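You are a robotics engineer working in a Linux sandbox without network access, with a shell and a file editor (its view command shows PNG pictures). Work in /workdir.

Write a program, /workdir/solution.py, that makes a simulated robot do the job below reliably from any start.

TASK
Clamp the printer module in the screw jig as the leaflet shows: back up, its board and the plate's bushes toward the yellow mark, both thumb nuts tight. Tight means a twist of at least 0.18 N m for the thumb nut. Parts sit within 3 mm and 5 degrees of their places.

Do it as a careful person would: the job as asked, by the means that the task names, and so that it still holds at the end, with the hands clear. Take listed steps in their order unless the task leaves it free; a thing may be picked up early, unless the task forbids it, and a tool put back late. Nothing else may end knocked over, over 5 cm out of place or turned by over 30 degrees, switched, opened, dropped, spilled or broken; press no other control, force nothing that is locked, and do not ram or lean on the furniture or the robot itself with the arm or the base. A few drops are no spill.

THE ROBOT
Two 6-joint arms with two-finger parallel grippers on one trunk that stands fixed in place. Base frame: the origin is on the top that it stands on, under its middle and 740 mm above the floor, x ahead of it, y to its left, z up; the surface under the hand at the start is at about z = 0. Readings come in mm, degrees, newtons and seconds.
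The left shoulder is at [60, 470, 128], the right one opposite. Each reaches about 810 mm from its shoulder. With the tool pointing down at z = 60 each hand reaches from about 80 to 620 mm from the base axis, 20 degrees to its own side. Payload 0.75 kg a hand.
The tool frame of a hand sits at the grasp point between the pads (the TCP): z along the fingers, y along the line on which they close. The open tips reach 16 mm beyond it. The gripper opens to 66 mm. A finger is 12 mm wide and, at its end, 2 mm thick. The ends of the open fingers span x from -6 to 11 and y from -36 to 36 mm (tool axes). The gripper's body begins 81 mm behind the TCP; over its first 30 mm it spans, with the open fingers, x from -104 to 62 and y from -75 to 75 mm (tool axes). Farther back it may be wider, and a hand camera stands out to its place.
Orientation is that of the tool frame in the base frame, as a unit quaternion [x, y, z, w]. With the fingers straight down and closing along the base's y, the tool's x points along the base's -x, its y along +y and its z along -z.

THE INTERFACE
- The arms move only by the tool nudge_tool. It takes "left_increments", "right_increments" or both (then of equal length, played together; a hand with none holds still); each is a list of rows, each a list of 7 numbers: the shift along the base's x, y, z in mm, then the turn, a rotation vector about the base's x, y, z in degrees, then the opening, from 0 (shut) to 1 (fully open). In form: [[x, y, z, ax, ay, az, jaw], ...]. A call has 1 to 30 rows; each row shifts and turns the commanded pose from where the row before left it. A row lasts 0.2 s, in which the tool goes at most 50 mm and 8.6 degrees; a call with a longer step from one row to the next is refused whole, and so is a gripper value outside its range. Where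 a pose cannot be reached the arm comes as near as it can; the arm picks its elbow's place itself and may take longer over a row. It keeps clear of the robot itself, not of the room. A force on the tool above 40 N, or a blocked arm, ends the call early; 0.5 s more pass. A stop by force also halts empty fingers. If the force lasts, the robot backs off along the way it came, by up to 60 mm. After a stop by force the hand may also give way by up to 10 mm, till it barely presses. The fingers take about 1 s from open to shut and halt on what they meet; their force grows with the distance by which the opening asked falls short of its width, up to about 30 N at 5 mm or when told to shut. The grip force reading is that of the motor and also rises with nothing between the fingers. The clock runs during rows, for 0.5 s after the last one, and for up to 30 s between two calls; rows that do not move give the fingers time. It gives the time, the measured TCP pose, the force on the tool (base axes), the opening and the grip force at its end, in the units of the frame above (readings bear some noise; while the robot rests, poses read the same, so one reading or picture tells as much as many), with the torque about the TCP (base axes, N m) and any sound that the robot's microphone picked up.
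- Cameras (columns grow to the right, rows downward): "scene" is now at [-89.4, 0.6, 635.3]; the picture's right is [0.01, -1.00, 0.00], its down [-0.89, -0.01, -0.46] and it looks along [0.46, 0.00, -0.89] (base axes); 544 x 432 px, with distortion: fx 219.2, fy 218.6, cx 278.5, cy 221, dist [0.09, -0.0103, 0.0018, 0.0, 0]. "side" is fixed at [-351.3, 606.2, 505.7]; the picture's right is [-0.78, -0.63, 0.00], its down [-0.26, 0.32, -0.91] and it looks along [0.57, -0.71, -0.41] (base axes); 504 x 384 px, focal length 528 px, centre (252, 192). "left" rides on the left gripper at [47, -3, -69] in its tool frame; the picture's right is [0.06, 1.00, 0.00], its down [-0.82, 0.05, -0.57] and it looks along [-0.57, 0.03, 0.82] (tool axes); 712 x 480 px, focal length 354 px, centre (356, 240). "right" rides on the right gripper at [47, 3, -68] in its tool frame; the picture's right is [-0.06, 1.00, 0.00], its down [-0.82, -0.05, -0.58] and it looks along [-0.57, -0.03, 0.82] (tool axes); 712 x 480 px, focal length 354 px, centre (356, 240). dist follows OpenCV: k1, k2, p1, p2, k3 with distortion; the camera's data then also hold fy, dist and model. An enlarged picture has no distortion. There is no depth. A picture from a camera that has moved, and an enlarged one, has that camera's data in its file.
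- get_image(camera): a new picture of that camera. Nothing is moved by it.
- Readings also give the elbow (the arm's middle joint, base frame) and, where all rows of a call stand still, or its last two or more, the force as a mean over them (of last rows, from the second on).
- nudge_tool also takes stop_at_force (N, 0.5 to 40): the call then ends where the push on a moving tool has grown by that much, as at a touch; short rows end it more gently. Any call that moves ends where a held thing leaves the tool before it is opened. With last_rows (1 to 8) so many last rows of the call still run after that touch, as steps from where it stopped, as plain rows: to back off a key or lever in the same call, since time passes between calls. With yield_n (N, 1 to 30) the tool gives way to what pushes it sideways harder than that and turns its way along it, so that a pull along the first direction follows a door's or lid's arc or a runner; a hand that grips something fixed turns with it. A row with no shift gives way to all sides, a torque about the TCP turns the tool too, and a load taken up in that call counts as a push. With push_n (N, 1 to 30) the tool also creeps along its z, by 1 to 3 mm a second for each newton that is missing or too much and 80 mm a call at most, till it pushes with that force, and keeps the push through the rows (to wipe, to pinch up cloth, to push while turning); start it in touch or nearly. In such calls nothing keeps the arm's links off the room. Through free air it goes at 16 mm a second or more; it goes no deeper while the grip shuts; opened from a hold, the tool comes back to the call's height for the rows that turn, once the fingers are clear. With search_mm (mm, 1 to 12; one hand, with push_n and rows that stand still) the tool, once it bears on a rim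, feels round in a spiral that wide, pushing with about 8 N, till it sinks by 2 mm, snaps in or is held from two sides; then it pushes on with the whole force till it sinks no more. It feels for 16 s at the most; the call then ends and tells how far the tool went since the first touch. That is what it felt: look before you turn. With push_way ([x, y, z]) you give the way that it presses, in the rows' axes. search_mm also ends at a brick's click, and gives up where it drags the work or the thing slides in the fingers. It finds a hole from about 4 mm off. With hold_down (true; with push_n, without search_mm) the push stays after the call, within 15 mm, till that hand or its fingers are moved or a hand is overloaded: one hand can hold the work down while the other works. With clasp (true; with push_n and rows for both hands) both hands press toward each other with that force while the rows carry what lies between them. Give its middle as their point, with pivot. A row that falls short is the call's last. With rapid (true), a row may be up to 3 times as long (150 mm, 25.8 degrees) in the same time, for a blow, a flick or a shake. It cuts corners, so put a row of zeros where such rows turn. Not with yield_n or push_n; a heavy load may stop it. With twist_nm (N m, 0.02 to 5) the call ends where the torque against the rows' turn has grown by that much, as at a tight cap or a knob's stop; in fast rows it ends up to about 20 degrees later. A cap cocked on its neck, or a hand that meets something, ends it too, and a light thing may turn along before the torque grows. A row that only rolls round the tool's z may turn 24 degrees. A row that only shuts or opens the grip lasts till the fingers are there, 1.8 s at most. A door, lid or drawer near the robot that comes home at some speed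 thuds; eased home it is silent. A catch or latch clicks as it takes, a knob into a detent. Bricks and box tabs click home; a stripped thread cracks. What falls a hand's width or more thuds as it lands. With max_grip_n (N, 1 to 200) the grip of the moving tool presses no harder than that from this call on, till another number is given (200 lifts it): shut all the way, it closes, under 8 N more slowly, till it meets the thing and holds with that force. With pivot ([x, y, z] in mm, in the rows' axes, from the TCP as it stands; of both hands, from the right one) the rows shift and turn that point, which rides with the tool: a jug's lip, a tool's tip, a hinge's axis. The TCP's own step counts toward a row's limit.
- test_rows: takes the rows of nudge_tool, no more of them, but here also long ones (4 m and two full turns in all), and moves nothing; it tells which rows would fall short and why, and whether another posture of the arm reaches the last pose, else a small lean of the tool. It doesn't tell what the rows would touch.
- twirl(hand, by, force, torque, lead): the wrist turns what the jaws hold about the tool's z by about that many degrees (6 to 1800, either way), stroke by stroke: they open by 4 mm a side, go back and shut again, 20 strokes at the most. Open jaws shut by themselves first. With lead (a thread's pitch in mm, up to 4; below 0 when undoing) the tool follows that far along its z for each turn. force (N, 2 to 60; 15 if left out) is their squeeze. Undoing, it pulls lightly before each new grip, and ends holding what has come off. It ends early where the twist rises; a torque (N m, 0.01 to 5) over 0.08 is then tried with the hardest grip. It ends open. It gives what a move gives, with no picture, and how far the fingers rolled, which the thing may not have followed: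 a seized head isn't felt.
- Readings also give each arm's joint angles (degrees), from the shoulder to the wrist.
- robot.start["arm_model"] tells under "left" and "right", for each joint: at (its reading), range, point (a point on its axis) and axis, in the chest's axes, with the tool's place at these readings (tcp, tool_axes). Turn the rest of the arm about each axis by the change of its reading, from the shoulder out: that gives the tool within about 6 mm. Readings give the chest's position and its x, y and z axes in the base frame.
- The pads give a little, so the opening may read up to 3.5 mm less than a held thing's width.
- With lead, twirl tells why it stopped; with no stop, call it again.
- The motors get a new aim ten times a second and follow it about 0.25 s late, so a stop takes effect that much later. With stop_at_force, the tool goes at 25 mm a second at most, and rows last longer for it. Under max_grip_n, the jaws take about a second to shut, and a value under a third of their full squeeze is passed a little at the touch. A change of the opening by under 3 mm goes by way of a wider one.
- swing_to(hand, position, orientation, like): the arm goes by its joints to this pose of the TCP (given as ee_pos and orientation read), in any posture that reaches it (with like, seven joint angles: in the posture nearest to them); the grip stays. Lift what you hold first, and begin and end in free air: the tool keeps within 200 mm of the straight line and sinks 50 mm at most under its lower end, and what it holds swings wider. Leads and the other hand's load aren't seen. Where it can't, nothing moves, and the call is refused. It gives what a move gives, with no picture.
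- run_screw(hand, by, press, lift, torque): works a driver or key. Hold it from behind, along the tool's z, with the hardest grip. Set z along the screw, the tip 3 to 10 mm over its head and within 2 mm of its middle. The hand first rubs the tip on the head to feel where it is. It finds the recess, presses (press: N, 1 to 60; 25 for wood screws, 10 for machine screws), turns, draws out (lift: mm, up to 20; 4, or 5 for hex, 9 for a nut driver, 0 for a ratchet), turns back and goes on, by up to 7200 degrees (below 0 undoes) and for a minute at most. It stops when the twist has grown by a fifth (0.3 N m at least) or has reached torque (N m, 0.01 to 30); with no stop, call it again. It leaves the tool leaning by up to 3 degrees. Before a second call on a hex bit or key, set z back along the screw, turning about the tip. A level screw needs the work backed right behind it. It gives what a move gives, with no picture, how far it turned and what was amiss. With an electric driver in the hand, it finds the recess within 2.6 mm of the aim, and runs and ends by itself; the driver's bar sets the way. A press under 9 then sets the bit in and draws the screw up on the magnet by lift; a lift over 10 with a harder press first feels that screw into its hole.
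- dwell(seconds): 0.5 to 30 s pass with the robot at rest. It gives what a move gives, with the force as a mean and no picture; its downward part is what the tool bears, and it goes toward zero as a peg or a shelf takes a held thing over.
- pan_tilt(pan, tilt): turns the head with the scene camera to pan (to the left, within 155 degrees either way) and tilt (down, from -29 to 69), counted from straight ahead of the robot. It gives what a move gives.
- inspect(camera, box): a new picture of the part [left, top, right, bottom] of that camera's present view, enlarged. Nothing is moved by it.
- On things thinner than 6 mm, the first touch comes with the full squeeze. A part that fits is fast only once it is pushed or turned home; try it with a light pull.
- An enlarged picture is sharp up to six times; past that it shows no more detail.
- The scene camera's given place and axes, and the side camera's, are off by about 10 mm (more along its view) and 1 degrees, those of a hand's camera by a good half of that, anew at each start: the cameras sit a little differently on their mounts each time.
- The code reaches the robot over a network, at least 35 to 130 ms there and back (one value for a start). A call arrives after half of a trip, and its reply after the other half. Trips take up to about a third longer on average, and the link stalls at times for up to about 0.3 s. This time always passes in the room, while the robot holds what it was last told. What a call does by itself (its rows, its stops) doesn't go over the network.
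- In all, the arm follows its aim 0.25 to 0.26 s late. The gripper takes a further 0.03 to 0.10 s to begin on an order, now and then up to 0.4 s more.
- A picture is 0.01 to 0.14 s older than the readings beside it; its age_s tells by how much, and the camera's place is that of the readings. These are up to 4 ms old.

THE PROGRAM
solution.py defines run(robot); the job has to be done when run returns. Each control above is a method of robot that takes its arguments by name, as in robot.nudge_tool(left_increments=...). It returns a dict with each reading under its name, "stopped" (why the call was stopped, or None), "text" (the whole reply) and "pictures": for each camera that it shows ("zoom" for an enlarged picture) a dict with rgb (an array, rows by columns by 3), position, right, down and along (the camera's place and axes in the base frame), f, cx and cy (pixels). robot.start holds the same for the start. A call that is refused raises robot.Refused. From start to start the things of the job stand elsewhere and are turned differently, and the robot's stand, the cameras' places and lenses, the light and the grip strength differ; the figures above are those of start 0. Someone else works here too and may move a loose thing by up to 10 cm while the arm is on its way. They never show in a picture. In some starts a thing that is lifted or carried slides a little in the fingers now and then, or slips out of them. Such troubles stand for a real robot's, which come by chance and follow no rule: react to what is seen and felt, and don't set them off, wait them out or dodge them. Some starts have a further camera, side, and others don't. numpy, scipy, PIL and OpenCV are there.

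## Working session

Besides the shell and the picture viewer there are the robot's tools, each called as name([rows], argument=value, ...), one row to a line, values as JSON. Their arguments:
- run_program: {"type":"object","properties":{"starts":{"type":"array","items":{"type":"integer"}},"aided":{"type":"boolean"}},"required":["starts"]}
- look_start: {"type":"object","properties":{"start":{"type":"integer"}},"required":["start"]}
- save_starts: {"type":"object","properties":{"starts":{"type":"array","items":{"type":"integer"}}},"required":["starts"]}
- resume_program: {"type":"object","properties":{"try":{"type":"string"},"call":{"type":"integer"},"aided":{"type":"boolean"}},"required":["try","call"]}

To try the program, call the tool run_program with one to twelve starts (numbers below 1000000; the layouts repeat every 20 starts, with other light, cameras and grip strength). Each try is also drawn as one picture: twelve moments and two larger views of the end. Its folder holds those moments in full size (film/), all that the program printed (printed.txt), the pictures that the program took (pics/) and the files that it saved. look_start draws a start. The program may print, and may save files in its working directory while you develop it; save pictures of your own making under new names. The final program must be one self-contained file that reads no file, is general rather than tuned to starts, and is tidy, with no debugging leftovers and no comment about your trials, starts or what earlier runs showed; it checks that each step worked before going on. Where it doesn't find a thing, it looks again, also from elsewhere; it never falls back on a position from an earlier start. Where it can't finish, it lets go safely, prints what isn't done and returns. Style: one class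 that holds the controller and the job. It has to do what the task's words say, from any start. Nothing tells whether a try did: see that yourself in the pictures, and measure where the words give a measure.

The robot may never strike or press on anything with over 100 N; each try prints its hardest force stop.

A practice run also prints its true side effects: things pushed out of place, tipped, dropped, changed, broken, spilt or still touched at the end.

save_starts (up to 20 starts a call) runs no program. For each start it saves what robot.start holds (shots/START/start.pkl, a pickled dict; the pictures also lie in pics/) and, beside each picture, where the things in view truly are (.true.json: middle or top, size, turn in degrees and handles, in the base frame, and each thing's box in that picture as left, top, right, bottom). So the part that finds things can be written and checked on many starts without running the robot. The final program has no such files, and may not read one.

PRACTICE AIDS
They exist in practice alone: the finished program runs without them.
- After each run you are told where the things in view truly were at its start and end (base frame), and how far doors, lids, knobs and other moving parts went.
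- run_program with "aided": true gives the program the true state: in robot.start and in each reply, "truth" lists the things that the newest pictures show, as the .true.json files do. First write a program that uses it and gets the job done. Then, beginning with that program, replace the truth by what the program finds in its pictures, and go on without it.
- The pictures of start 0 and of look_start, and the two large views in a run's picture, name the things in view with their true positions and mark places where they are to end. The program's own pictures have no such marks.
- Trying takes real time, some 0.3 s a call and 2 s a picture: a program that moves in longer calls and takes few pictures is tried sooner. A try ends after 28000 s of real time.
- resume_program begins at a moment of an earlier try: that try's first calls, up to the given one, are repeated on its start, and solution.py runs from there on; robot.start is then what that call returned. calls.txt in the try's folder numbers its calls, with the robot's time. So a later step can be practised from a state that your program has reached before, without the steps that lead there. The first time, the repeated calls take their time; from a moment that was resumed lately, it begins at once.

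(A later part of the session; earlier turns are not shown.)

```bash
cd /workdir && ls && wc -l src/*.py && cat src/c_job.py
```

```text
build.sh
final.py
pics
runs
shots
solution.py
src
src_013
start0
w
   346 src/a_vis.py
     2 src/aim.py
   150 src/b_things.py
   825 src/c_job.py
     8 src/state.py
    18 src/x1.py
    51 src/x2.py
    63 src/x3.py
    14 src/x4.py
   126 src/z_dev.py
  1603 total


# ---------------------------------------------------------------- the controller and the job

HANDS = ("left", "right")
NUTS = ("nut 1", "nut 2")
LOOSE = ("nest", "module", "plate") + NUTS
FRAMES = HANDS + ("head", "left camera", "right camera", "scene camera", "jig", "leaflet") + LOOSE
SLOT = {name: slice(6 * n, 6 * n + 6) for n, name in enumerate(FRAMES)}
PARK = {"left": pose((340, 370, 236)) @ DOWN, "right": pose((340, -370, 236)) @ DOWN}
TRAVEL = 112.0      # height of the TCP that clears the jig with a thing in hand
STROKE = 150.0      # how far the hand rolls to either side when it turns a nut, in degrees
TIGHT = 0.22        # the twist that a nut has to bear, in N m
PITCH = 1.0         # of the studs' thread
RELAY = 4.0         # the cost of a move above which the part is first put down elsewhere
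ON_TABLE = spread((8, 8, 0.2), (0.1, 0.1, 6))

# By how many degrees friction and sag keep each joint's aim off it after it has turned down, and up.
LAGS = np.array([[-0.12, -0.47, -0.85, -0.17, -0.25, -0.15], [0.12, -0.12, 0.1, 0.17, 0.25, 0.15]])
SHOULDER_LAG = 0.0042       # more degrees for each mm of reach, when it lifts


def kind_of(name):
    return KINDS[name.split()[0]]


class Job:
    """Keeps one estimate of where the hands, the cameras and the things are, and does the job with it.

    Each frame hangs on a parent by a pose; a hand's unknowns are the errors of its joint readings.
    Every picture corrects them all, by their joint covariance."""

    def __init__(self, robot):
        self.robot, self.reply = robot, robot.start
        self.parent, self.within, self.done, self.tight = {}, {}, {}, set()
        self.tries, self.strains = dict.fromkeys(LOOSE, 0), {}
        self.doubt = np.zeros((6 * len(FRAMES), 6 * len(FRAMES)))
        self.arms = {hand: self.new_arm(hand) for hand in HANDS}
        self.overview = self.masks = self.move = None
        self.put("head", None, np.eye(4), spread(0, 0))
        self.put("scene camera", "head", np.eye(4), spread(10, 1))
        for hand, arm in self.arms.items():
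            self.put(hand + " camera", hand, arm.mount, spread((3.5, 3.5, 7), 0.4))
            self.loosen(hand, np.diag(np.radians([2.5] * 6) ** 2))

    def new_arm(self, hand):
        start = self.robot.start
        model, chest = start["arm_model"][hand], np.array(start["chest position"])
        axes, tool = np.array(model["axis"])[JOINTS], pose(model["tcp"] + chest)
        tool[:3, :3] = Rotation.from_matrix(np.transpose(model["tool_axes"])).as_matrix()
        lens = prepare(start["pictures"][hand])
        arm = SimpleNamespace(points=np.array(model["point"])[JOINTS] + chest, tool=tool,
                              axes=axes / np.linalg.norm(axes, axis=1)[:, None], rest=np.radians(model["at"])[JOINTS],
                              limits=np.radians(model["range"])[JOINTS], offsets=np.zeros(6), habit=np.zeros((2, 6)),
                              opening=66.0, width=start[hand + "_grip_width"], lens=lens, aim_known=False,
                              calibrated=False, mount=inv(self.reading(hand)) @ lens.given)
        arm.angles = arm.aim = solve(arm, self.reading(hand), arm.rest)
        arm.sense = np.sign(chain(arm, arm.angles)[1][5, 5])
        return arm

    # ------------------------------------------------------------ the estimate

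    def locate(self, name):
        """A frame's pose in the base frame, and how it moves with the unknowns."""
        slope = np.zeros((6, len(self.doubt)))
        if name is None:
            return np.eye(4), slope
        if name in HANDS:
            arm = self.arms[name]
            at, slope[:, SLOT[name]] = chain(arm, arm.angles + arm.offsets)
            return at, slope
        at, slope = self.locate(self.parent[name])
        slope = adjoint(inv(self.within[name])) @ slope
        slope[:, SLOT[name]] += np.eye(6)
        return at @ self.within[name], slope

    def between(self, frame, name):
        """The pose of name in frame, and how it moves with the unknowns."""
        (first, first_slope), (second, second_slope) = self.locate(frame), self.locate(name)
        at = inv(first) @ second
        return at, second_slope - adjoint(inv(at)) @ first_slope

    def where(self, name, frame=None):
        return self.between(frame, name)[0]

    def loosen(self, name, doubt):
        self.doubt[SLOT[name], SLOT[name]] += doubt

    def put(self, name, parent, at, doubt):
        """Forgets what was known of a frame and sets it anew."""
        self.parent[name], self.within[name] = parent, at
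        self.doubt[SLOT[name]] = self.doubt[:, SLOT[name]] = 0
        self.loosen(name, doubt)

    def forget(self, name):
        self.parent.pop(name, None)
        self.within.pop(name, None)

    def hang(self, name, parent, doubt):
        """From now on a thing moves with this parent; the change may have shifted it by the doubt."""
        change = np.eye(len(self.doubt))
        at, change[SLOT[name]] = self.between(parent, name)
        self.parent[name], self.within[name] = parent, at
        self.doubt = change @ self.doubt @ change.T
        self.loosen(name, doubt)

    def expect(self, frame, name):
        """Where name should be seen in frame, the doubt about that, and the gain for what is seen."""
        at, slope = self.between(frame, name)
        doubt = slope @ self.doubt @ slope.T + spread(0.15, 0.12)
        return at, doubt, self.doubt @ slope.T @ np.linalg.inv(doubt), slope

    def learn(self, frame, name, seen):
        """Takes in a fit of name in frame."""
        guess, doubt, gain, slope = self.expect(frame, name)
        shift = slope @ gain @ np.linalg.solve(np.linalg.inv(doubt) + seen.info, seen.pull)
        for _ in range(3):
            at, _, step_gain, _ = self.expect(frame, name)
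            step = step_gain @ twist(inv(at) @ guess @ pose(shift[:3], shift[3:]))
            for hand, arm in self.arms.items():
                arm.offsets = arm.offsets + step[SLOT[hand]]
            for other in self.within:
                self.within[other] = self.within[other] @ pose(step[SLOT[other]][:3], step[SLOT[other]][3:])
        _, doubt, gain, _ = self.expect(frame, name)
        self.doubt -= gain @ (doubt - np.linalg.inv(np.linalg.inv(doubt) + seen.info)) @ gain.T
        self.doubt = (self.doubt + self.doubt.T) / 2

    # ------------------------------------------------------------ seeing

    def model(self, name):
        if name in HANDS:
            return fingers(self.arms[name].width)
        return LEAFLET if name == "leaflet" else kind_of(name).model

    def picture(self, camera, part=None):
        """A new view from a camera, or of a part of its picture, enlarged."""
        if part is None:
            view = prepare(self.robot.get_image(camera=camera)["pictures"][camera])
        else:
            view = prepare(self.robot.inspect(camera=camera, box=[int(edge) for edge in part])["pictures"]["zoom"])
        view.camera = camera + " camera"
        if camera == "scene":
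            self.within["head"] = view.given
        return view

    def examine(self, view, name):
        """The fit of a thing in a view, near where it is expected."""
        guess, doubt = self.expect(view.camera, name)[:2]
        doubt = doubt + spread(0.6, 0.5)
        near = [other for other in HANDS + ("jig",) + LOOSE if other != name and (
            view.camera == other + " camera"
            or other in self.within and np.linalg.norm(self.where(other, name)[:3, 3]) < 200)]
        model, others = self.model(name), [(self.model(other), self.where(other, view.camera)) for other in near]
        seen = fit(view, model, guess, doubt, others, reach=6, start=rough(view, model, guess, doubt, others))
        miss = twist(inv(guess) @ seen.at)
        seen.surprise = np.sqrt(miss @ np.linalg.solve(doubt, miss))
        seen.good = seen.support > 0.55 and seen.count >= 16 and seen.surprise < 7
        return seen

    def sight(self, view, name):
        """Whether the view shows a thing about where it is expected; if so, the estimate takes it in."""
        seen = self.examine(view, name)
        if seen.good:
            self.learn(view.camera, name, seen)
        return seen.good

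    def follow_up(self, view, name):
        """Whether the view shows a thing where it is expected, or else shifted a little from there."""
        if self.sight(view, name):
            return True
        self.loosen(name, spread(4, 6))
        return self.sight(view, name)

    def close_view(self, point):
        """An enlarged view from the head of what is round a point."""
        x, y = project(self.overview, apply(self.where(None, "scene camera"), point))
        half = np.array([1.26, 1]) * 125 * self.overview.f / np.linalg.norm(point - self.where("head")[:3, 3])
        x, y = np.clip((x, y), half, self.overview.size - half)
        return self.picture("scene", (x - half[0], y - half[1], x + half[0], y + half[1]))

    def guesses(self, name, view, spot, tumbled):
        """The likeliest poses of a thing at a spot, each with its doubt: upright on the table, or lying anyhow."""
        camera, model = self.where("scene camera"), self.model(name)
        if not tumbled:
            return [(at, ON_TABLE) for at in matches(view, camera, model, spot, UPRIGHT, 0)[:4]]
        at_jig = np.all(np.abs(apply(self.where(None, "jig"), spot)[:2]) < 125)
        found = []
        for floor in (4, 40) if at_jig else (0,):
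            for at in matches(view, camera, model, spot, TUMBLED, floor)[:10]:
                eye = np.r_[(inv(at) @ camera)[:3, 3], 0, 0, 0]
                found.append((at, spread(4, 9) + np.outer(eye, eye) * (0.025 if at_jig else 0.008) ** 2))
        return found

    def find(self, name, last):
        """Finds a thing among the patches of its colour in the overview, or round where it last was."""
        kind, views = kind_of(name), {}
        twins = [self.where(other)[:3, 3] for other in self.within if name in NUTS and other in NUTS]
        spots = [(x, y, 10) for x, y, _ in patches(self.masks, kind.colour, kind.size)] + last
        best = SimpleNamespace(rating=0.55, guess=None)
        for tumbled in (False, True) if "jig" in self.within else (False,):
            for spot in spots:
                if best.rating > 0.78:
                    break
                if spot not in views:
                    views[spot] = self.close_view(np.array(spot))
                for guess, doubt in self.guesses(name, views[spot], np.array(spot), tumbled):
                    self.put(name, None, guess, doubt)
                    seen = self.examine(views[spot], name)
                    at = self.where("scene camera") @ seen.at
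                    rating = seen.support - tumbled * (0.08 + 0.02 * (1 - at[2, 2]))
                    if seen.good and rating > best.rating and all(
                            np.linalg.norm(twin - at[:3, 3]) > 20 for twin in twins):
                        best = SimpleNamespace(rating=rating, guess=guess, doubt=doubt, seen=seen)
        if best.guess is None:
            self.forget(name)
            return False
        self.put(name, None, best.guess, best.doubt)
        self.learn("scene camera", name, best.seen)
        return True

    def look_round(self, pan=0, tilt=60):
        """With the hands out of the way, takes an overview of the table."""
        for hand in HANDS:
            self.park(hand)
        self.call("pan_tilt", pan=pan, tilt=tilt)
        self.overview = self.picture("scene")
        self.masks = table_colours(self.overview, self.where("scene camera"))
        for x, y, turn in patches(self.masks, "white", (20, 400), front=True)[:1]:
            self.put("leaflet", None, level(x, y, 0, turn), spread(0, 0))

    def survey(self):
        """Finds the jig and the parts that are not yet in it, from other angles if need be."""
        names = ["jig"] * ("jig" not in self.within) + [name for name in LOOSE if name not in self.done]
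        last = {name: [tuple(self.where(name)[:3, 3] * (1, 1, 0))] if name in self.within else [] for name in names}
        for name in names:
            self.forget(name)
        for pan, tilt in ((0, 60), (25, 55), (-25, 55), (0, 69)):
            self.look_round(pan, tilt)
            names = [name for name in names if not self.find(name, last[name])]
            if not names:
                break

    def calibrate(self, hand):
        """Learns from the look of the fingers how the hand's camera really sits."""
        arm = self.arms[hand]
        for opening in (20, 66):
            self.grip(hand, opening)
            arm.calibrated |= self.sight(self.picture(hand), hand)

    # ------------------------------------------------------------ moving

    def reading(self, hand):
        at = pose(self.reply[hand + "_ee_pos"])
        at[:3, :3] = Rotation.from_quat(self.reply[hand + "_orientation"]).as_matrix()
        return at

    def call(self, control, **arguments):
        """Works a control and takes in the readings; the farther an arm has gone, the less its errors are known."""
        self.reply = getattr(self.robot, control)(**arguments)
        for hand, arm in self.arms.items():
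            moved = twist(inv(chain(arm, arm.angles)[0]) @ self.reading(hand))
            drift = 0.15 ** 2 * np.linalg.norm(moved[:3]) / 100 + 0.1 ** 2 * np.linalg.norm(moved[3:])
            self.loosen(hand, np.eye(6) * np.radians(1) ** 2 * drift)
            read = np.radians(self.reply[hand + "_joint angles"])[JOINTS]
            angles = solve(arm, self.reading(hand), read)
            arm.angles, arm.width = read if angles is None else angles, self.reply[hand + "_grip_width"]
        return self.reply

    def posture(self, hand, target, bend=27):
        """The joint readings with which the tool truly is at the target, or None if that is out of easy reach."""
        arm = self.arms[hand]
        angles = solve(arm, target, arm.rest)
        if angles is None:
            return None
        angles = angles - arm.offsets
        within = np.all(np.abs(angles - arm.limits.mean(1)) < np.ptp(arm.limits, axis=1) / 2 - np.radians(5))
        return angles if within and angles[2] > np.radians(bend) and abs(angles[3]) < 1.3 else None

    def lags(self, hand, angles):
        """How far each joint's aim is off it after it has turned down, and after it has turned up."""
        arm, lags = self.arms[hand], LAGS.copy()
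        wrist = apply(chain(arm, angles)[0] @ inv(arm.tool), arm.points[4])
        lags[0, 1] -= SHOULDER_LAG * np.hypot(*(wrist - arm.points[1])[:2])
        return np.radians(lags) + arm.habit

    def nudge(self, hand, rows, aim, **options):
        """Plays rows that lead the arm's aim to these joint angles. Whether nothing stopped them."""
< truncated lines 310-535 >
...lf.go if height < 100 else self.travel)(hand, target, 1.5 + height / 25)
            view = self.picture(hand)
            if not self.follow_up(view, name):
                raise RuntimeError(f"the {name} is not where it was")
            if np.linalg.norm(self.where(name, "jig")[:2, 3]) < 80:
                self.sight(view, "jig")

    def pick(self, move):
        """Takes the thing that the hand is over, and lifts it a little."""
        hand, name = move.hand, move.name
        self.go(hand, self.above(move, 25), 1.4, 3, 15)
        target = self.above(move, 0)
        for allowed in (6, 3.5, 3.5):
            left = self.step(hand, target, 8, free=False)
            if left[2] < -allowed:
                raise RuntimeError(f"the fingers do not get round the {name}")
            if np.linalg.norm(left[:3] * (1, 1, 0.5)) < 1.5:
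                break
        self.ease(hand)
        move.origin = self.where(name)
        self.hang(name, hand, spread(1.2, 1.5))
        self.grip(hand, 0)
        self.go(hand, raised(self.where(hand), 25), 3, 1, 12)
        self.check_hold(move, self.picture(hand))

    def holds(self, move):
        """Whether the fingers have shut on something as wide as the thing."""
        arm = self.arms[move.hand]
        return arm.opening == 0 and abs(arm.width - kind_of(move.name).width) < 7

    def check_hold(self, move, view):
        """Makes sure that the thing is still in the hand; the estimate follows it if it has slid."""
        self.loosen(move.name, spread(0.3, 0.4))
        if not (self.holds(move) and self.follow_up(view, move.name)):
            raise RuntimeError(f"the {move.name} is not in the hand as it should be")

    def look_down(self, move):
        """A look at the held thing and the jig."""
        view = self.picture(move.hand)
        self.check_hold(move, view)
        self.sight(view, "jig")
        if "plate" in self.done:
            self.sight(view, "plate")

    def over(self, move, up=0.0, across=(0, 0)):
        """The tool's pose that brings the held thing above its place."""
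        return raised(self.where(move.frame) @ move.place @ self.where(move.hand, move.name), up, across)

    def height(self, move):
        return self.where(move.name, move.frame)[2, 3] - move.place[2, 3]

    def lookouts(self, move, up):
        """Two shifts from above a thing's place from which the camera sees most of the jig past the held thing."""
        hand, rated = move.hand, []
        mount = self.where(hand + " camera", hand)
        others = [(self.model(hand), inv(mount)), (self.model(move.name), self.where(move.name, hand + " camera"))]
        for across in [(reach * np.cos(a), reach * np.sin(a)) for reach in (40, 80) for a in np.arange(8) * np.pi / 4]:
            at = self.over(move, up, across)
            if self.posture(hand, at) is not None and self.clearance(at, 66, move.name) > 8:
                fixed = [(self.model(other), inv(at @ mount) @ self.where(other)) for other in self.done]
                line = outline(self.arms[hand].lens, JIG, inv(at @ mount) @ self.where("jig"), others + fixed, step=12)
                extent = np.linalg.det(np.cov(line.points[:, :2].T)) ** 0.25 if len(line.points) > 8 else 0
                rated.append((len(line.points) * extent / (1 + np.hypot(*across) / 200), across))
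        rated = [across for _, across in sorted(rated, reverse=True)]
        return [a for a in rated if np.hypot(*np.subtract(a, rated[0])) > 60][:1] + rated[:1]

    def approach(self, move):
        """Brings the held thing over its place in the jig, by way of looks from around it."""
        up = max(STUD_TOP + 16 - move.place[2, 3], 26)
        for n, across in enumerate(self.lookouts(move, up) + [(0, 0)]):
            (self.go if n else self.travel)(move.hand, self.feasible(move.hand, self.over(move, up, across)), 4)
            self.look_down(move)

    def trim(self, move, up, shift):
        """Turns the wrist's joints till the shoulder alone will bring the held thing to this height over its place."""
        for _ in range(8):
            at, slope = self.between(move.frame, move.name)
            miss = twist(inv(at) @ raised(move.place, up, shift)) * (1, 1, 1, 1, 1, move.name not in NUTS)
            turn = np.linalg.solve(slope[[0, 1, 2, 5], SLOT[move.hand]][:, [1, 3, 4, 5]], miss[[0, 1, 2, 5]])[1:]
            turn *= np.abs(turn) > np.radians((0.11, 0.1, 0.25))
            self.note("    trim", miss * DEG, np.degrees(turn))
            if not turn.any():
                break
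            self.jog(move.hand, np.r_[0, 0, 0, turn])

    def dip(self, move, by):
        """Lowers the held thing a little by the shoulder alone, or lifts it."""
        self.jog(move.hand, np.eye(6)[1] * by / -self.locate(move.name)[1][2, SLOT[move.hand]][1])

    def lower(self, move, up, push=1.0):
        """Lowers the held thing to this height. Whether it got there before the shoulder's aim led by push degrees."""
        arm = self.arms[move.hand]
        for _ in range(14):
            gap = self.height(move) - up
            strain = (arm.aim - arm.angles - self.lags(move.hand, arm.angles)[1])[1]
            self.note("    lower", self.off(move), np.degrees(strain), self.reply[move.hand + "_contact_force"])
            if gap < 0.5 or strain > np.radians(push):
                break
            self.dip(move, min(gap + 0.5, 4))
        return gap < 0.5

    def seat(self, move):
        """Lowers the held thing straight till it bears on its place."""
        height = self.height(move)
        for up in np.linspace(height, 2, int(height / 8) + 2)[1:] if height > 4 else ():
            if self.step(move.hand, self.over(move, up), 8, free=False)[2] < -5:
                break
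        self.lower(move, -5)

    def slide_in(self, move):
        """Lowers the held thing past the rim and on to its place. Whether it got there."""
        if not self.lower(move, kind_of(move.name).entry - 3.5):
            return False
        self.seat(move)
        return self.height(move) < 3

    def catch_thread(self, move):
        """Sets the held nut on its stud and turns it. Whether it then holds against a light pull."""
        self.lower(move, kind_of(move.name).entry - 3.5, push=0.3)
        self.note("  bearing", self.off(move))
        self.roll(move.hand, STROKE, 12, twist_nm=TIGHT)
        height = self.height(move)
        self.dip(move, -7)
        self.note("  pulled", self.off(move), self.reply[move.hand + "_contact_force"])
        return self.holds(move) and self.height(move) < height + 2.5

    def insert(self, move):
        """Leads the held thing into its place; where it meets a rim, lifts it, looks again and tries beside."""
        entry = kind_of(move.name).entry
        for shift in [(0, 0)] * 3 + [(0.8 * np.cos(a), 0.8 * np.sin(a)) for a in np.arange(6) * 2.4]:
            self.go(move.hand, self.over(move, entry + 5), 1.6, 3, 15)
            self.look_down(move)
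            self.trim(move, entry, shift)
            if (self.catch_thread if move.name in NUTS else self.slide_in)(move):
                return
            self.note("blocked", self.off(move))
            self.ease(move.hand)
        raise RuntimeError(f"the {move.name} does not go into its place")

    def stroke(self, move):
        """Takes a nut on its stud afresh and turns it on. Whether it has come tight."""
        hand, name = move.hand, move.name
        self.grip(hand, 41)
        self.roll(hand, -STROKE, 20)
        for up in (0,) if self.arms[hand].aim_known else (TRAVEL - move.place[2, 3] - 20, 22, 0):
            view = self.picture(hand)
            for other in ("jig", "plate", name):
                self.sight(view, other)
            at = self.where(hand, "jig")
            turn = np.degrees(np.arctan2(-at[1, 0], -at[0, 0]))
            target = level(*move.place[:2, 3], move.place[2, 3] + max(self.height(move), 0) + 20 + up, turn) @ DOWN
            self.note("  regrip", self.off(move), self.left_to(hand, self.where("jig") @ target))
            self.go(hand, self.feasible(hand, self.where("jig") @ target), 2 + up / 5, 3, 10)
        self.ease(hand)
        self.grip(hand, 0)
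        if not self.holds(move):
            del self.done[name]
            raise RuntimeError(f"the {name} is not on its stud")
        start = self.wound(hand)
        stopped = not self.roll(hand, STROKE, 12, twist_nm=TIGHT)
        self.within[name] = raised(self.within[name], PITCH * (start - self.wound(hand)) / 360)
        self.loosen(name, spread((0, 0, 0.3), 0))
        tight = stopped and self.height(move) < 2 and self.bears_twist(move)
        self.ease(hand)
        return tight

    def bears_twist(self, move):
        """Whether the held nut stands up to a slow further turn."""
        for _ in range(4):
            self.roll(move.hand, self.wound(move.hand) + 5, 3)
            torque = self.reading(move.hand)[:3, 2] @ self.reply[move.hand + "_torque"]
            self.note("  twist", torque, self.height(move))
            if -torque > TIGHT:
                return True
        return False

    def tighten(self, move):
        """Runs a nut that is on its thread down, stroke by stroke, till it is tight."""
        for _ in range(12):
            if self.stroke(move):
                self.tight.add(move.name)
                break
        self.grip(move.hand, kind_of(move.name).opening)
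        self.rise(move.hand)
        if move.name not in self.tight:
            raise RuntimeError(f"the {move.name} does not come tight")

    def off(self, move):
        return twist(inv(move.place) @ self.where(move.name, move.frame)) * (1, 1, 1, 57.3, 57.3, 57.3)

    def release(self, move):
        """Eases off, opens and draws the hand up."""
        self.ease(move.hand)
        self.hang(move.name, move.frame, spread(0.7, 0.7))
        self.grip(move.hand, kind_of(move.name).opening)
        self.rise(move.hand)

    def set_down(self, move):
        """Puts the held thing on the table."""
        self.travel(move.hand, self.feasible(move.hand, self.over(move, 25)))
        self.seat(move)
        self.release(move)
        at = self.where(move.name)
        self.put(move.name, None, level(*at[:2, 3], 0, np.degrees(np.arctan2(at[1, 0], at[0, 0]))), ON_TABLE)

    def accept(self, name):
        """Whether a part sits well within the allowance of a place of its own; if so, it counts as done."""
        allowed = min(1.4 + 0.4 * self.tries[name], 2.8)
        for place in kind_of(name).places if name not in NUTS else ():
            off = twist(inv(place) @ self.where(name, "jig"))
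            if np.hypot(*off[:2]) < allowed and off[2] < 2.8 and np.degrees(np.linalg.norm(off[3:])) < 1.6 * allowed:
                self.hang(name, "jig", spread(0, 0))
                self.done[name] = place
        return name in self.done

    def install(self, move):
        """Puts the held part in its place in the jig, and looks at how it sits."""
        hand, name = move.hand, move.name
        self.approach(move)
        self.insert(move)
        self.release(move)
        self.tries[name] += 1
        view = self.picture(hand)
        self.sight(view, "jig")
        self.loosen(name, spread((1.5, 1.5, 1), (1, 1, 2)))
        if not self.follow_up(view, name):
            raise RuntimeError(f"the {name} is not to be seen in its place")
        self.note("placed", name, self.off(move))
        self.accept(name)

    def screw_on(self, move):
        """Starts the held nut on its stud, with the wrist wound back, and tightens it."""
        arm = self.arms[move.hand]
        wound = arm.sense * np.degrees(solve(arm, self.over(move), arm.rest)[5])
        move.place = move.place @ level(0, 0, 0, wound + 100)
        self.approach(move)
        self.insert(move)
        self.ease(move.hand)
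        height = kind_of(move.name).entry - 1.7
        self.put(move.name, "jig", raised(move.place, height), spread((0.2, 0.2, 0.5), 0.3))
        self.done[move.name] = move.place
        self.tighten(move)

    # ------------------------------------------------------------ the job

    def let_go(self):
        """After a setback: puts a held thing down on the table, and frees the hand."""
        move = self.move
        if move is None:
            return
        if self.parent.get(move.name) == move.hand and self.holds(move):
            self.rise(move.hand)
            grasp, self.strains = self.where(move.hand, move.name), {}
            flat = abs(move.origin[2, 3]) < 3 and move.origin[2, 2] > 0.998
            move.frame, move.place = None, move.origin if flat else min(
                self.spots(move.name) + [move.origin], key=lambda at: self.strain(move.hand, at @ grasp, 66, move.name))
            self.set_down(move)
        else:
            self.ease(move.hand)
            self.grip(move.hand, kind_of(move.name).opening)
            self.rise(move.hand)

    def advance(self):
        """Does the next step of the job."""
        if any(name in self.done and name not in self.tight for name in NUTS):
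            move = self.move
            at = self.where("jig") @ move.place @ move.grasp
            self.travel(move.hand, self.feasible(move.hand, raised(at, TRAVEL - at[2, 3])), 6)
            self.arms[move.hand].aim_known = False
            self.tighten(move)
            return
        self.checkpoint("")
        move = self.next_move()
        self.look_over(move)
        if self.accept(move.name):
            self.rise(move.hand)
            return
        self.pick(move)
        (self.set_down if move.frame is None else self.screw_on if move.name in NUTS else self.install)(move)

    def review(self):
        """With the hands clear, looks over the jig. Gives what is not done."""
        self.let_go()
        for hand in HANDS:
            self.park(hand)
        if self.done:
            view = self.close_view(apply(self.where("jig"), (0, 0, 30)))
            self.sight(view, "jig")
            for name in [name for name in LOOSE if name in self.done]:
                self.note("review", name, self.sight(view, name))

    def work(self):
        """Does step after step; after a setback it frees the hand, looks round again and goes on."""
        setbacks, upset = 0, True
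        for _ in range(30):
            if len(self.tight) == len(NUTS) or setbacks == 10:
                break
            try:
                if upset:
                    self.let_go()
                    self.survey()
                for hand in [hand for hand in HANDS if not self.arms[hand].calibrated]:
                    self.calibrate(hand)
                self.advance()
                upset = False
            except (RuntimeError, self.robot.Refused) as trouble:
                self.note("TROUBLE", trouble)
                setbacks, upset = setbacks + 1, True
        self.review()


def run(robot):
    Job(robot).work()
```

```bash
cd /workdir && cat src/b_things.py && cat src/z_dev.py && cat build.sh
```

```text
# ---------------------------------------------------------------- the things (z up from the foot, y toward the mark)

SIDES = (-1, 1)
STUD, BED, POST_TOP, STUD_TOP = 58.0, 12.0, 49.5, 62.0

JIG = shape(
    box("steel", (-89.4, 89.4), (-59.45, 59.45), (11.3, 11.5)),
    box("yellow", (-65.1, 65.1), (44.4, 57.5), (12.7, 12.8)),
    box("mixed", (-65.1, 65.1), (57.5, 60), (11, 12.8)),
    *[("grey", [(80 * s + 4.5 * np.sin(a), 50 * r + 4.5 * np.cos(a), z) for a in np.arange(6) * np.pi / 3
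                for z in (BED, 14.3)], ()) for s in SIDES for r in SIDES],
    *[disc("grey", STUD * s, 0, 6.05, (BED, 44)) for s in SIDES],
    *[disc("mixed", STUD * s, 0, radius, zs, sides=12) for s in SIDES
      for radius, zs in ((6.05, (44, POST_TOP)), (3, (POST_TOP, STUD_TOP)))])

NEST = shape(
    box("brown", (-70, 70), (-34.85, 34.85), (0, 4.5), holes=[(STUD * s, 0, 6.9) for s in SIDES]),
    *[box("brown", (37.5 * s, 49.8 * s), (-34.85, 34.85), (4.5, 20.3), 1.7) for s in SIDES],
    *[box("brown", (24 * s, 39.5 * s), (31.2 * r, 34.85 * r), (4.5, 20.3), 1.5) for s in SIDES for r in SIDES])

CHEEK = [(-20, 2), (-27.7, 7.3), (-27.9, 15.9), (-21.7, 27.1), (-13, 32), (10.9, 32), (12.8, 25), (14, 2)]
MODULE = shape(
    bar("black", (-31, 31), arc(-5.9, 10.5, 21.7, range(40, 191, 10))),
    *[bar("black", (31 * s, 32.9 * s), CHEEK) for s in SIDES],
    box("black", (-28.4, 31.1), (12, 29.1), (4, 22.6)),
    box("black", (-35.9, -31.2), (16.1, 25.9), (9, 19.1)),
    box("steel", (-28.8, 28.8), (13.7, 15.7), (23.3, 23.8)),
    box("steel", (30.6, 34.3), (16.5, 27.3), (20.7, 23.4)),
    *[disc("yellow", 21 * s, 22.5, 2.2, (22.7, 22.8), sides=16) for s in SIDES],
    bar("yellow", (-35.8, -35.5), arc(-4, 15.1, 10, range(0, 360, 20))),
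    box("white", (8, 13.9), (19.6, 26), (22.8, 25.3)),
    box("white", (-13.4, -10), (20, 22.2), (23.6, 23.9)),
    box("white", (14.1, 19.9), (31, 34), (26.5, 30.9)),
    bar("brown", (-8.2, 2.1), [(28.5, 14), (33.1, 23.8), (34.4, 30.1)]),
    *[box("mixed", *sizes) for sizes in (
        ((-35.4, 35.5), (-20, 29), (0, 8.5)), ((-33, 33), (-27.5, -18), (0, 6)), ((-35, 35.5), (-20, 11), (8, 19)),
        ((-30.5, 30.5), (9.5, 13), (22, 26)), ((-31.2, -28.4), (12, 28.2), (4, 22.3)),
        ((31.1, 36), (16, 27), (8, 18)), ((11, 17), (28.5, 33), (19, 27)))])

PLATE = shape(
    box("red", (-70, 70), (-16, 31), (0, 6.1), holes=[(STUD * s, 0, 3.5) for s in SIDES]),
    box("black", (-15.6, 15.6), (-6.6, 6.6), (6.1, 22), 1.2),
    *[disc("steel", 21 * s, 22.55, 4.85, (6.1, 10)) for s in SIDES])

NUT = shape(disc("yellow", 0, 0, 13.9, (5.5, 16), 0.3, sides=32), disc("bore", 0, 0, 3, (16, 16.1)),
            disc("mixed", 0, 0, 7, (0, 5.5), sides=12))

LEAFLET = shape(("white", [(x, y, z) for x, z in ((-10, 0), (115, 270), (190, 0)) for y in (-220, 220)], ()))
ROBOT = shape(("black", [(x - 0.15 * z, y, z) for x, y, z in disc("black", 0, 0, 48, (0, 600), sides=12)[1]], ()),
              *[disc("black", 60, 470 * s, 105, (0, 130), sides=12) for s in SIDES])

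DOWN = pose(turn=(0, np.pi, 0))
TIP = np.array([3.4, 0, 16])


def fingers(width):
    """The fingers in the tool's frame at this opening."""
    wedge = ([(x, y, 16) for x in (-1.5, 8.4) for y in (-0.1, 1.67)]
             + [(x, y, -30) for x in (-18.2, 17.4) for y in (4.55, 22.4)])
    root = [(x, y, -24) for x in (-17, 17) for y in (3, 21)] + [(x, y, -55) for x in (-28, 30) for y in (6, 34)]
    return shape(*[(colour, [(x, s * (width / 2 + y), z) for x, y, z in corners], ())
                   for s in SIDES for colour, corners in (("black", wedge), ("mixed", root))])


def hand_points(width):
    """Points on the outside of the hand, in the tool's frame, at this opening."""
    tips = [(TIP[0] + x * (5 + 0.28 * up) - 0.08 * up, s * (width / 2 + y), 16 - up) for up in range(0, 71, 7)
            for x in (-1, 0, 1) for y in (0.1 * up, 1.7 + 0.45 * up) for s in SIDES]
    body = [(x, y, z) for x in (-104, -60, -20, 20, 62) for y in (-75, -35, 0, 35, 75) for z in (-81, -135)
            if abs(y) < 40 or abs(x) < 30]
    return np.array(tips + body + [(60, 0, -55), (0, 0, -240)])


def gap_to(model, points):
    """About how far the nearest of these points, in a shape's frame, is from it."""
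    return min((planes[:, :3] @ points.T + planes[:, 3:]).max(0).min() for planes in model.planes)


def grasps(tips, turns, leans):
    """Poses of the tool on a thing, each with its cost: tips at a point, turned, leaning about the closing line."""
    return [(level(*tip, turn) @ DOWN @ pose(turn=(0, np.radians(lean), 0)) @ pose(-TIP), abs(lean) / 10)
            for tip in tips for turn in turns for lean in leans]


# colour and size: its patch in a picture from above; width and opening: of the fingers on it and on the way to it;
# grasps: for putting it in place; lifts: further ones, for only moving it; slant: of the fingers' way down to it;
# places: in the jig; entry: how far above its place it first may touch.
KINDS = {
    "jig": SimpleNamespace(model=JIG, colour="white", size=(180, 120)),
    "nest": SimpleNamespace(
        model=NEST, colour="brown", size=(140, 70), width=11.5, opening=32, slant=0, lifts=[],
        grasps=grasps([(43.7 * s, 19.5 * r, 9) for s in SIDES for r in SIDES], (90, -90), (0, 12, -12)),
        places=[level(0, 0, BED), level(0, 0, BED, 180)], entry=POST_TOP - BED),
    "module": SimpleNamespace(
        model=MODULE, colour="black", size=(64, 64), width=58, opening=66, slant=0.17, lifts=[],
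        grasps=grasps([(0, 2.3, 9)], (0, 180), (0, 10, -10, 20, -20, 28, -28)),
        places=[level(0, 0, BED + 4.5)], entry=16),
    "plate": SimpleNamespace(
        model=PLATE, colour="red", size=(140, 47), width=30.5, opening=52, slant=0, lifts=[],
        grasps=grasps([(0, 0, 10)], (90, -90), (0, 10, -10, 20, -20)),
        places=[level(0, 0, POST_TOP)], entry=STUD_TOP - POST_TOP),
    "nut": SimpleNamespace(
        model=NUT, colour="yellow", size=(26, 26), width=27, opening=48, slant=0,
        lifts=grasps([(0, 0, 6)], range(0, 360, 30), (15, -15, 28, -28)),
        grasps=[(level(0, 0, 20, turn) @ DOWN, 0) for turn in range(0, 360, 30)],
        places=[level(STUD * s, 0, POST_TOP + 6) for s in SIDES], entry=STUD_TOP - POST_TOP - 6),
}

UPRIGHT = [level(0, 0, 0, yaw) for yaw in range(0, 360, 10)]
TUMBLED = [level(0, 0, 0, yaw) @ pose(turn=np.radians(tilt) * np.array([np.cos(a), np.sin(a), 0]))
           for tilt in (0, 15, 35, 60, 90, 135, 180) for a in np.arange(8 if tilt % 180 else 1) * np.pi / 4
           for yaw in range(0, 360, 15)]


# ---------------------------------------------------------------- the arm's joints

JOINTS = [0, 1, 3, 4, 5, 6]


def chain(arm, angles):
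    """The tool's pose at these joint angles, and how it moves in its own frame with each joint."""
    at, slope = np.eye(4), np.zeros((6, 6))
    for j, (point, axis) in enumerate(zip(arm.points, arm.axes)):
        slope[:3, j], slope[3:, j] = at[:3, :3] @ point + at[:3, 3], at[:3, :3] @ axis
        turn = pose(turn=axis * (angles[j] - arm.rest[j]))
        turn[:3, 3] = point - turn[:3, :3] @ point
        at = at @ turn
    at = at @ arm.tool
    slope[:3] = np.cross(slope[3:].T, at[:3, 3] - slope[:3].T).T
    return at, np.r_[at[:3, :3].T @ slope[:3], at[:3, :3].T @ slope[3:]]


def solve(arm, target, angles):
    """Joint angles near these that bring the tool to the target, or None if there are none."""
    for _ in range(25):
        at, slope = chain(arm, angles)
        miss = twist(inv(at) @ target)
        if np.abs(miss).max() < 1e-5:
            return (angles + np.pi) % (2 * np.pi) - np.pi
        step = np.linalg.lstsq(slope, miss, rcond=None)[0]
        angles = angles + step / max(1, np.abs(step[:5]).max() / 0.4)
        angles[2] = max(angles[2], 0.25)
    return None


def raised(at, up, across=(0, 0)):
    """A pose after a shift along the base's axes."""
    return pose((*across, up)) @ at


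# ================================================================ development only
import pickle, time, traceback
np.set_printoptions(precision=2, suppress=True, linewidth=200)
DEG = np.array([1, 1, 1, 57.3, 57.3, 57.3])


NOTES = None


class Dev(Job):
    def __init__(self, robot):
        global NOTES
        NOTES = open("notes.txt", "w")
        self.log, self.fits, self.npic, self.ncall, self.truth = [], [], 0, 0, robot.start.get("truth")
        super().__init__(robot)

    def note(self, *a):
        print("[%d|%.0f]" % (self.ncall, self.reply["t"]), *[round(float(x), 2) if isinstance(x, (float, np.floating)) else x for x in a], file=NOTES, flush=True)

    def call(self, control, **k):
        self.ncall += 1
        r = super().call(control, **k)
        self.log.append(dict(n=self.ncall, name=control, k=k, r={a: b for a, b in r.items() if a != "pictures"}))
        if r["stopped"]:
            self.note("STOPPED", r["stopped"])
        extra = [l for l in r["text"].split("\n") if not l.startswith(("left_", "right_", "left joints", "right joints", "chest", "head", "t:", "stop"))]
        if extra:
            self.note(control, extra)
        return r

    def picture(self, camera, part=None):
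        self.ncall += 1
        get = self.robot.get_image if part is None else self.robot.inspect
        def spy(**k):
            r = get(**k)
            self.truth = r.get("truth", self.truth)
            return r
        robot, self.robot = self.robot, SimpleNamespace(get_image=spy, inspect=spy)
        try:
            v = super().picture(camera, part)
        finally:
            self.robot = robot
        v.truth = self.truth
        v.n = self.ncall
        cv2.imwrite("v%03d.jpg" % v.n, v.rgb[..., ::-1].round().astype(np.uint8), [1, 97])
        return v

    def examine(self, view, name):
        guess, doubt = self.expect(view.camera, name)[:2]
        s = super().examine(view, name)
        self.fits.append(dict(n=view.n, name=name, camera=view.camera, f=view.f, centre=view.centre, given=view.given, guess=guess, doubt=doubt, seen=s,
                              frames={o: self.where(o, view.camera) for o in list(self.within) + list(HANDS) + [None]}, parent=dict(self.parent),
                              widths={h: a.width for h, a in self.arms.items()}))
        self.fits[-1]["truth"] = view.truth
        if view.camera != "scene camera" or name in self.done or name == "jig" and "nest" in self.done:
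            self.note("  see", name, view.camera[0], "sup", s.support, "n", s.count, "sur", s.surprise, twist(inv(guess) @ s.at) * DEG, "" if s.good else "BAD")
        return s

    def find(self, name, last):
        t, k = time.time(), len(self.fits)
        ok = super().find(name, last)
        sups = sorted([(round(float(f["seen"].support), 2), f["n"]) for f in self.fits[k:]], reverse=True)
        at = self.where(name) if ok else np.eye(4)
        self.note("FIND", name, ok, at[:3, 3], "tilt %.0f" % np.degrees(np.arccos(min(1, at[2, 2]))), len(sups), sups[:3], "%.1fs" % (time.time() - t), "true", self.true(name.split()[0].replace("nest", "nest")) if name != "module" else [x for x in self.true("module")])
        return ok

    def step(self, hand, target, speed=35, free=True):
        before = self.left_to(hand, target)
        left = super().step(hand, target, speed, free)
        if VERBOSE:
            a = self.arms[hand]
            self.note("    step", hand[0], "%.1f" % np.linalg.norm(before[:3]), "left", left, "lag", np.degrees(a.aim - a.angles), "F", self.reply[hand + "_contact_force"])
        return left

    def nudge(self, hand, rows, aim, **k):
        a = self.arms[hand]; q0, aim0 = a.angles, a.aim
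        ok = super().nudge(hand, rows, aim, **k)
        self.log[-1].update(hand=hand, q0=q0, aim0=aim0, q=a.angles, aim=a.aim, habit=a.habit.copy(), opts=k)
        return ok

    def swing(self, hand, at):
        before = self.reading(hand)
        super().swing(hand, at)
        self.note("swing", hand, twist(inv(before) @ self.reading(hand)) * DEG)

    def true(self, what=""):
        return [(t["name"].split()[-1], t["centre"], t["yaw"], t["tilt"]) for t in self.truth or () if t["name"].split()[-1] in what.split()]

    def checkpoint(self, tag):
        state = {k: v for k, v in self.__dict__.items() if k not in ("robot", "log", "fits", "reply", "masks", "overview")}
        self.note("checkpoint", tag)

    def look_down(self, move):
        super().look_down(move)
        self.note("  true", self.true(move.name.split()[0]), "est", self.where(move.name)[:3, 3], "off", self.off(move))

    def grip(self, hand, opening):
        super().grip(hand, opening)
        self.note("grip", hand, opening, "->", self.arms[hand].width, self.reply[hand + "_finger_force"])

    def next_move(self):
        t = time.time()
        m = super().next_move()
        self.note("PLAN", m.name, self.where(m.name)[:3, 3], m.hand, "cost", m.cost, "grasp", m.grasp[:3, 3], m.grasp[:3, 0], "to", m.frame, m.place[:3, 3], "%.1fs" % (time.time() - t))
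        return m

    def finish(self):
        print("tight", self.tight, "done", list(self.done), "troubles", [l.split("TROUBLE")[1].strip() for l in open("notes.txt") if "TROUBLE" in l])
        for h, a in self.arms.items():
            self.note(h, "offsets", np.degrees(a.offsets), "mount", twist(inv(a.mount) @ self.within[h + " camera"]) * DEG)
        pickle.dump(dict(log=self.log, fits=self.fits), open("log.pkl", "wb"))


VERBOSE = True


def run(robot):
    job = Dev(robot)
    try:
        job.work()
    except Exception:
        traceback.print_exc()
        print(traceback.format_exc())
    job.finish()
#!/bin/sh
cd /workdir
cat src/a_vis.py src/b_things.py src/c_job.py > final.py
if [ "$1" = final ]; then cp final.py solution.py; else cat final.py src/z_dev.py $1 > solution.py; fi
python3 -c "import solution"
```

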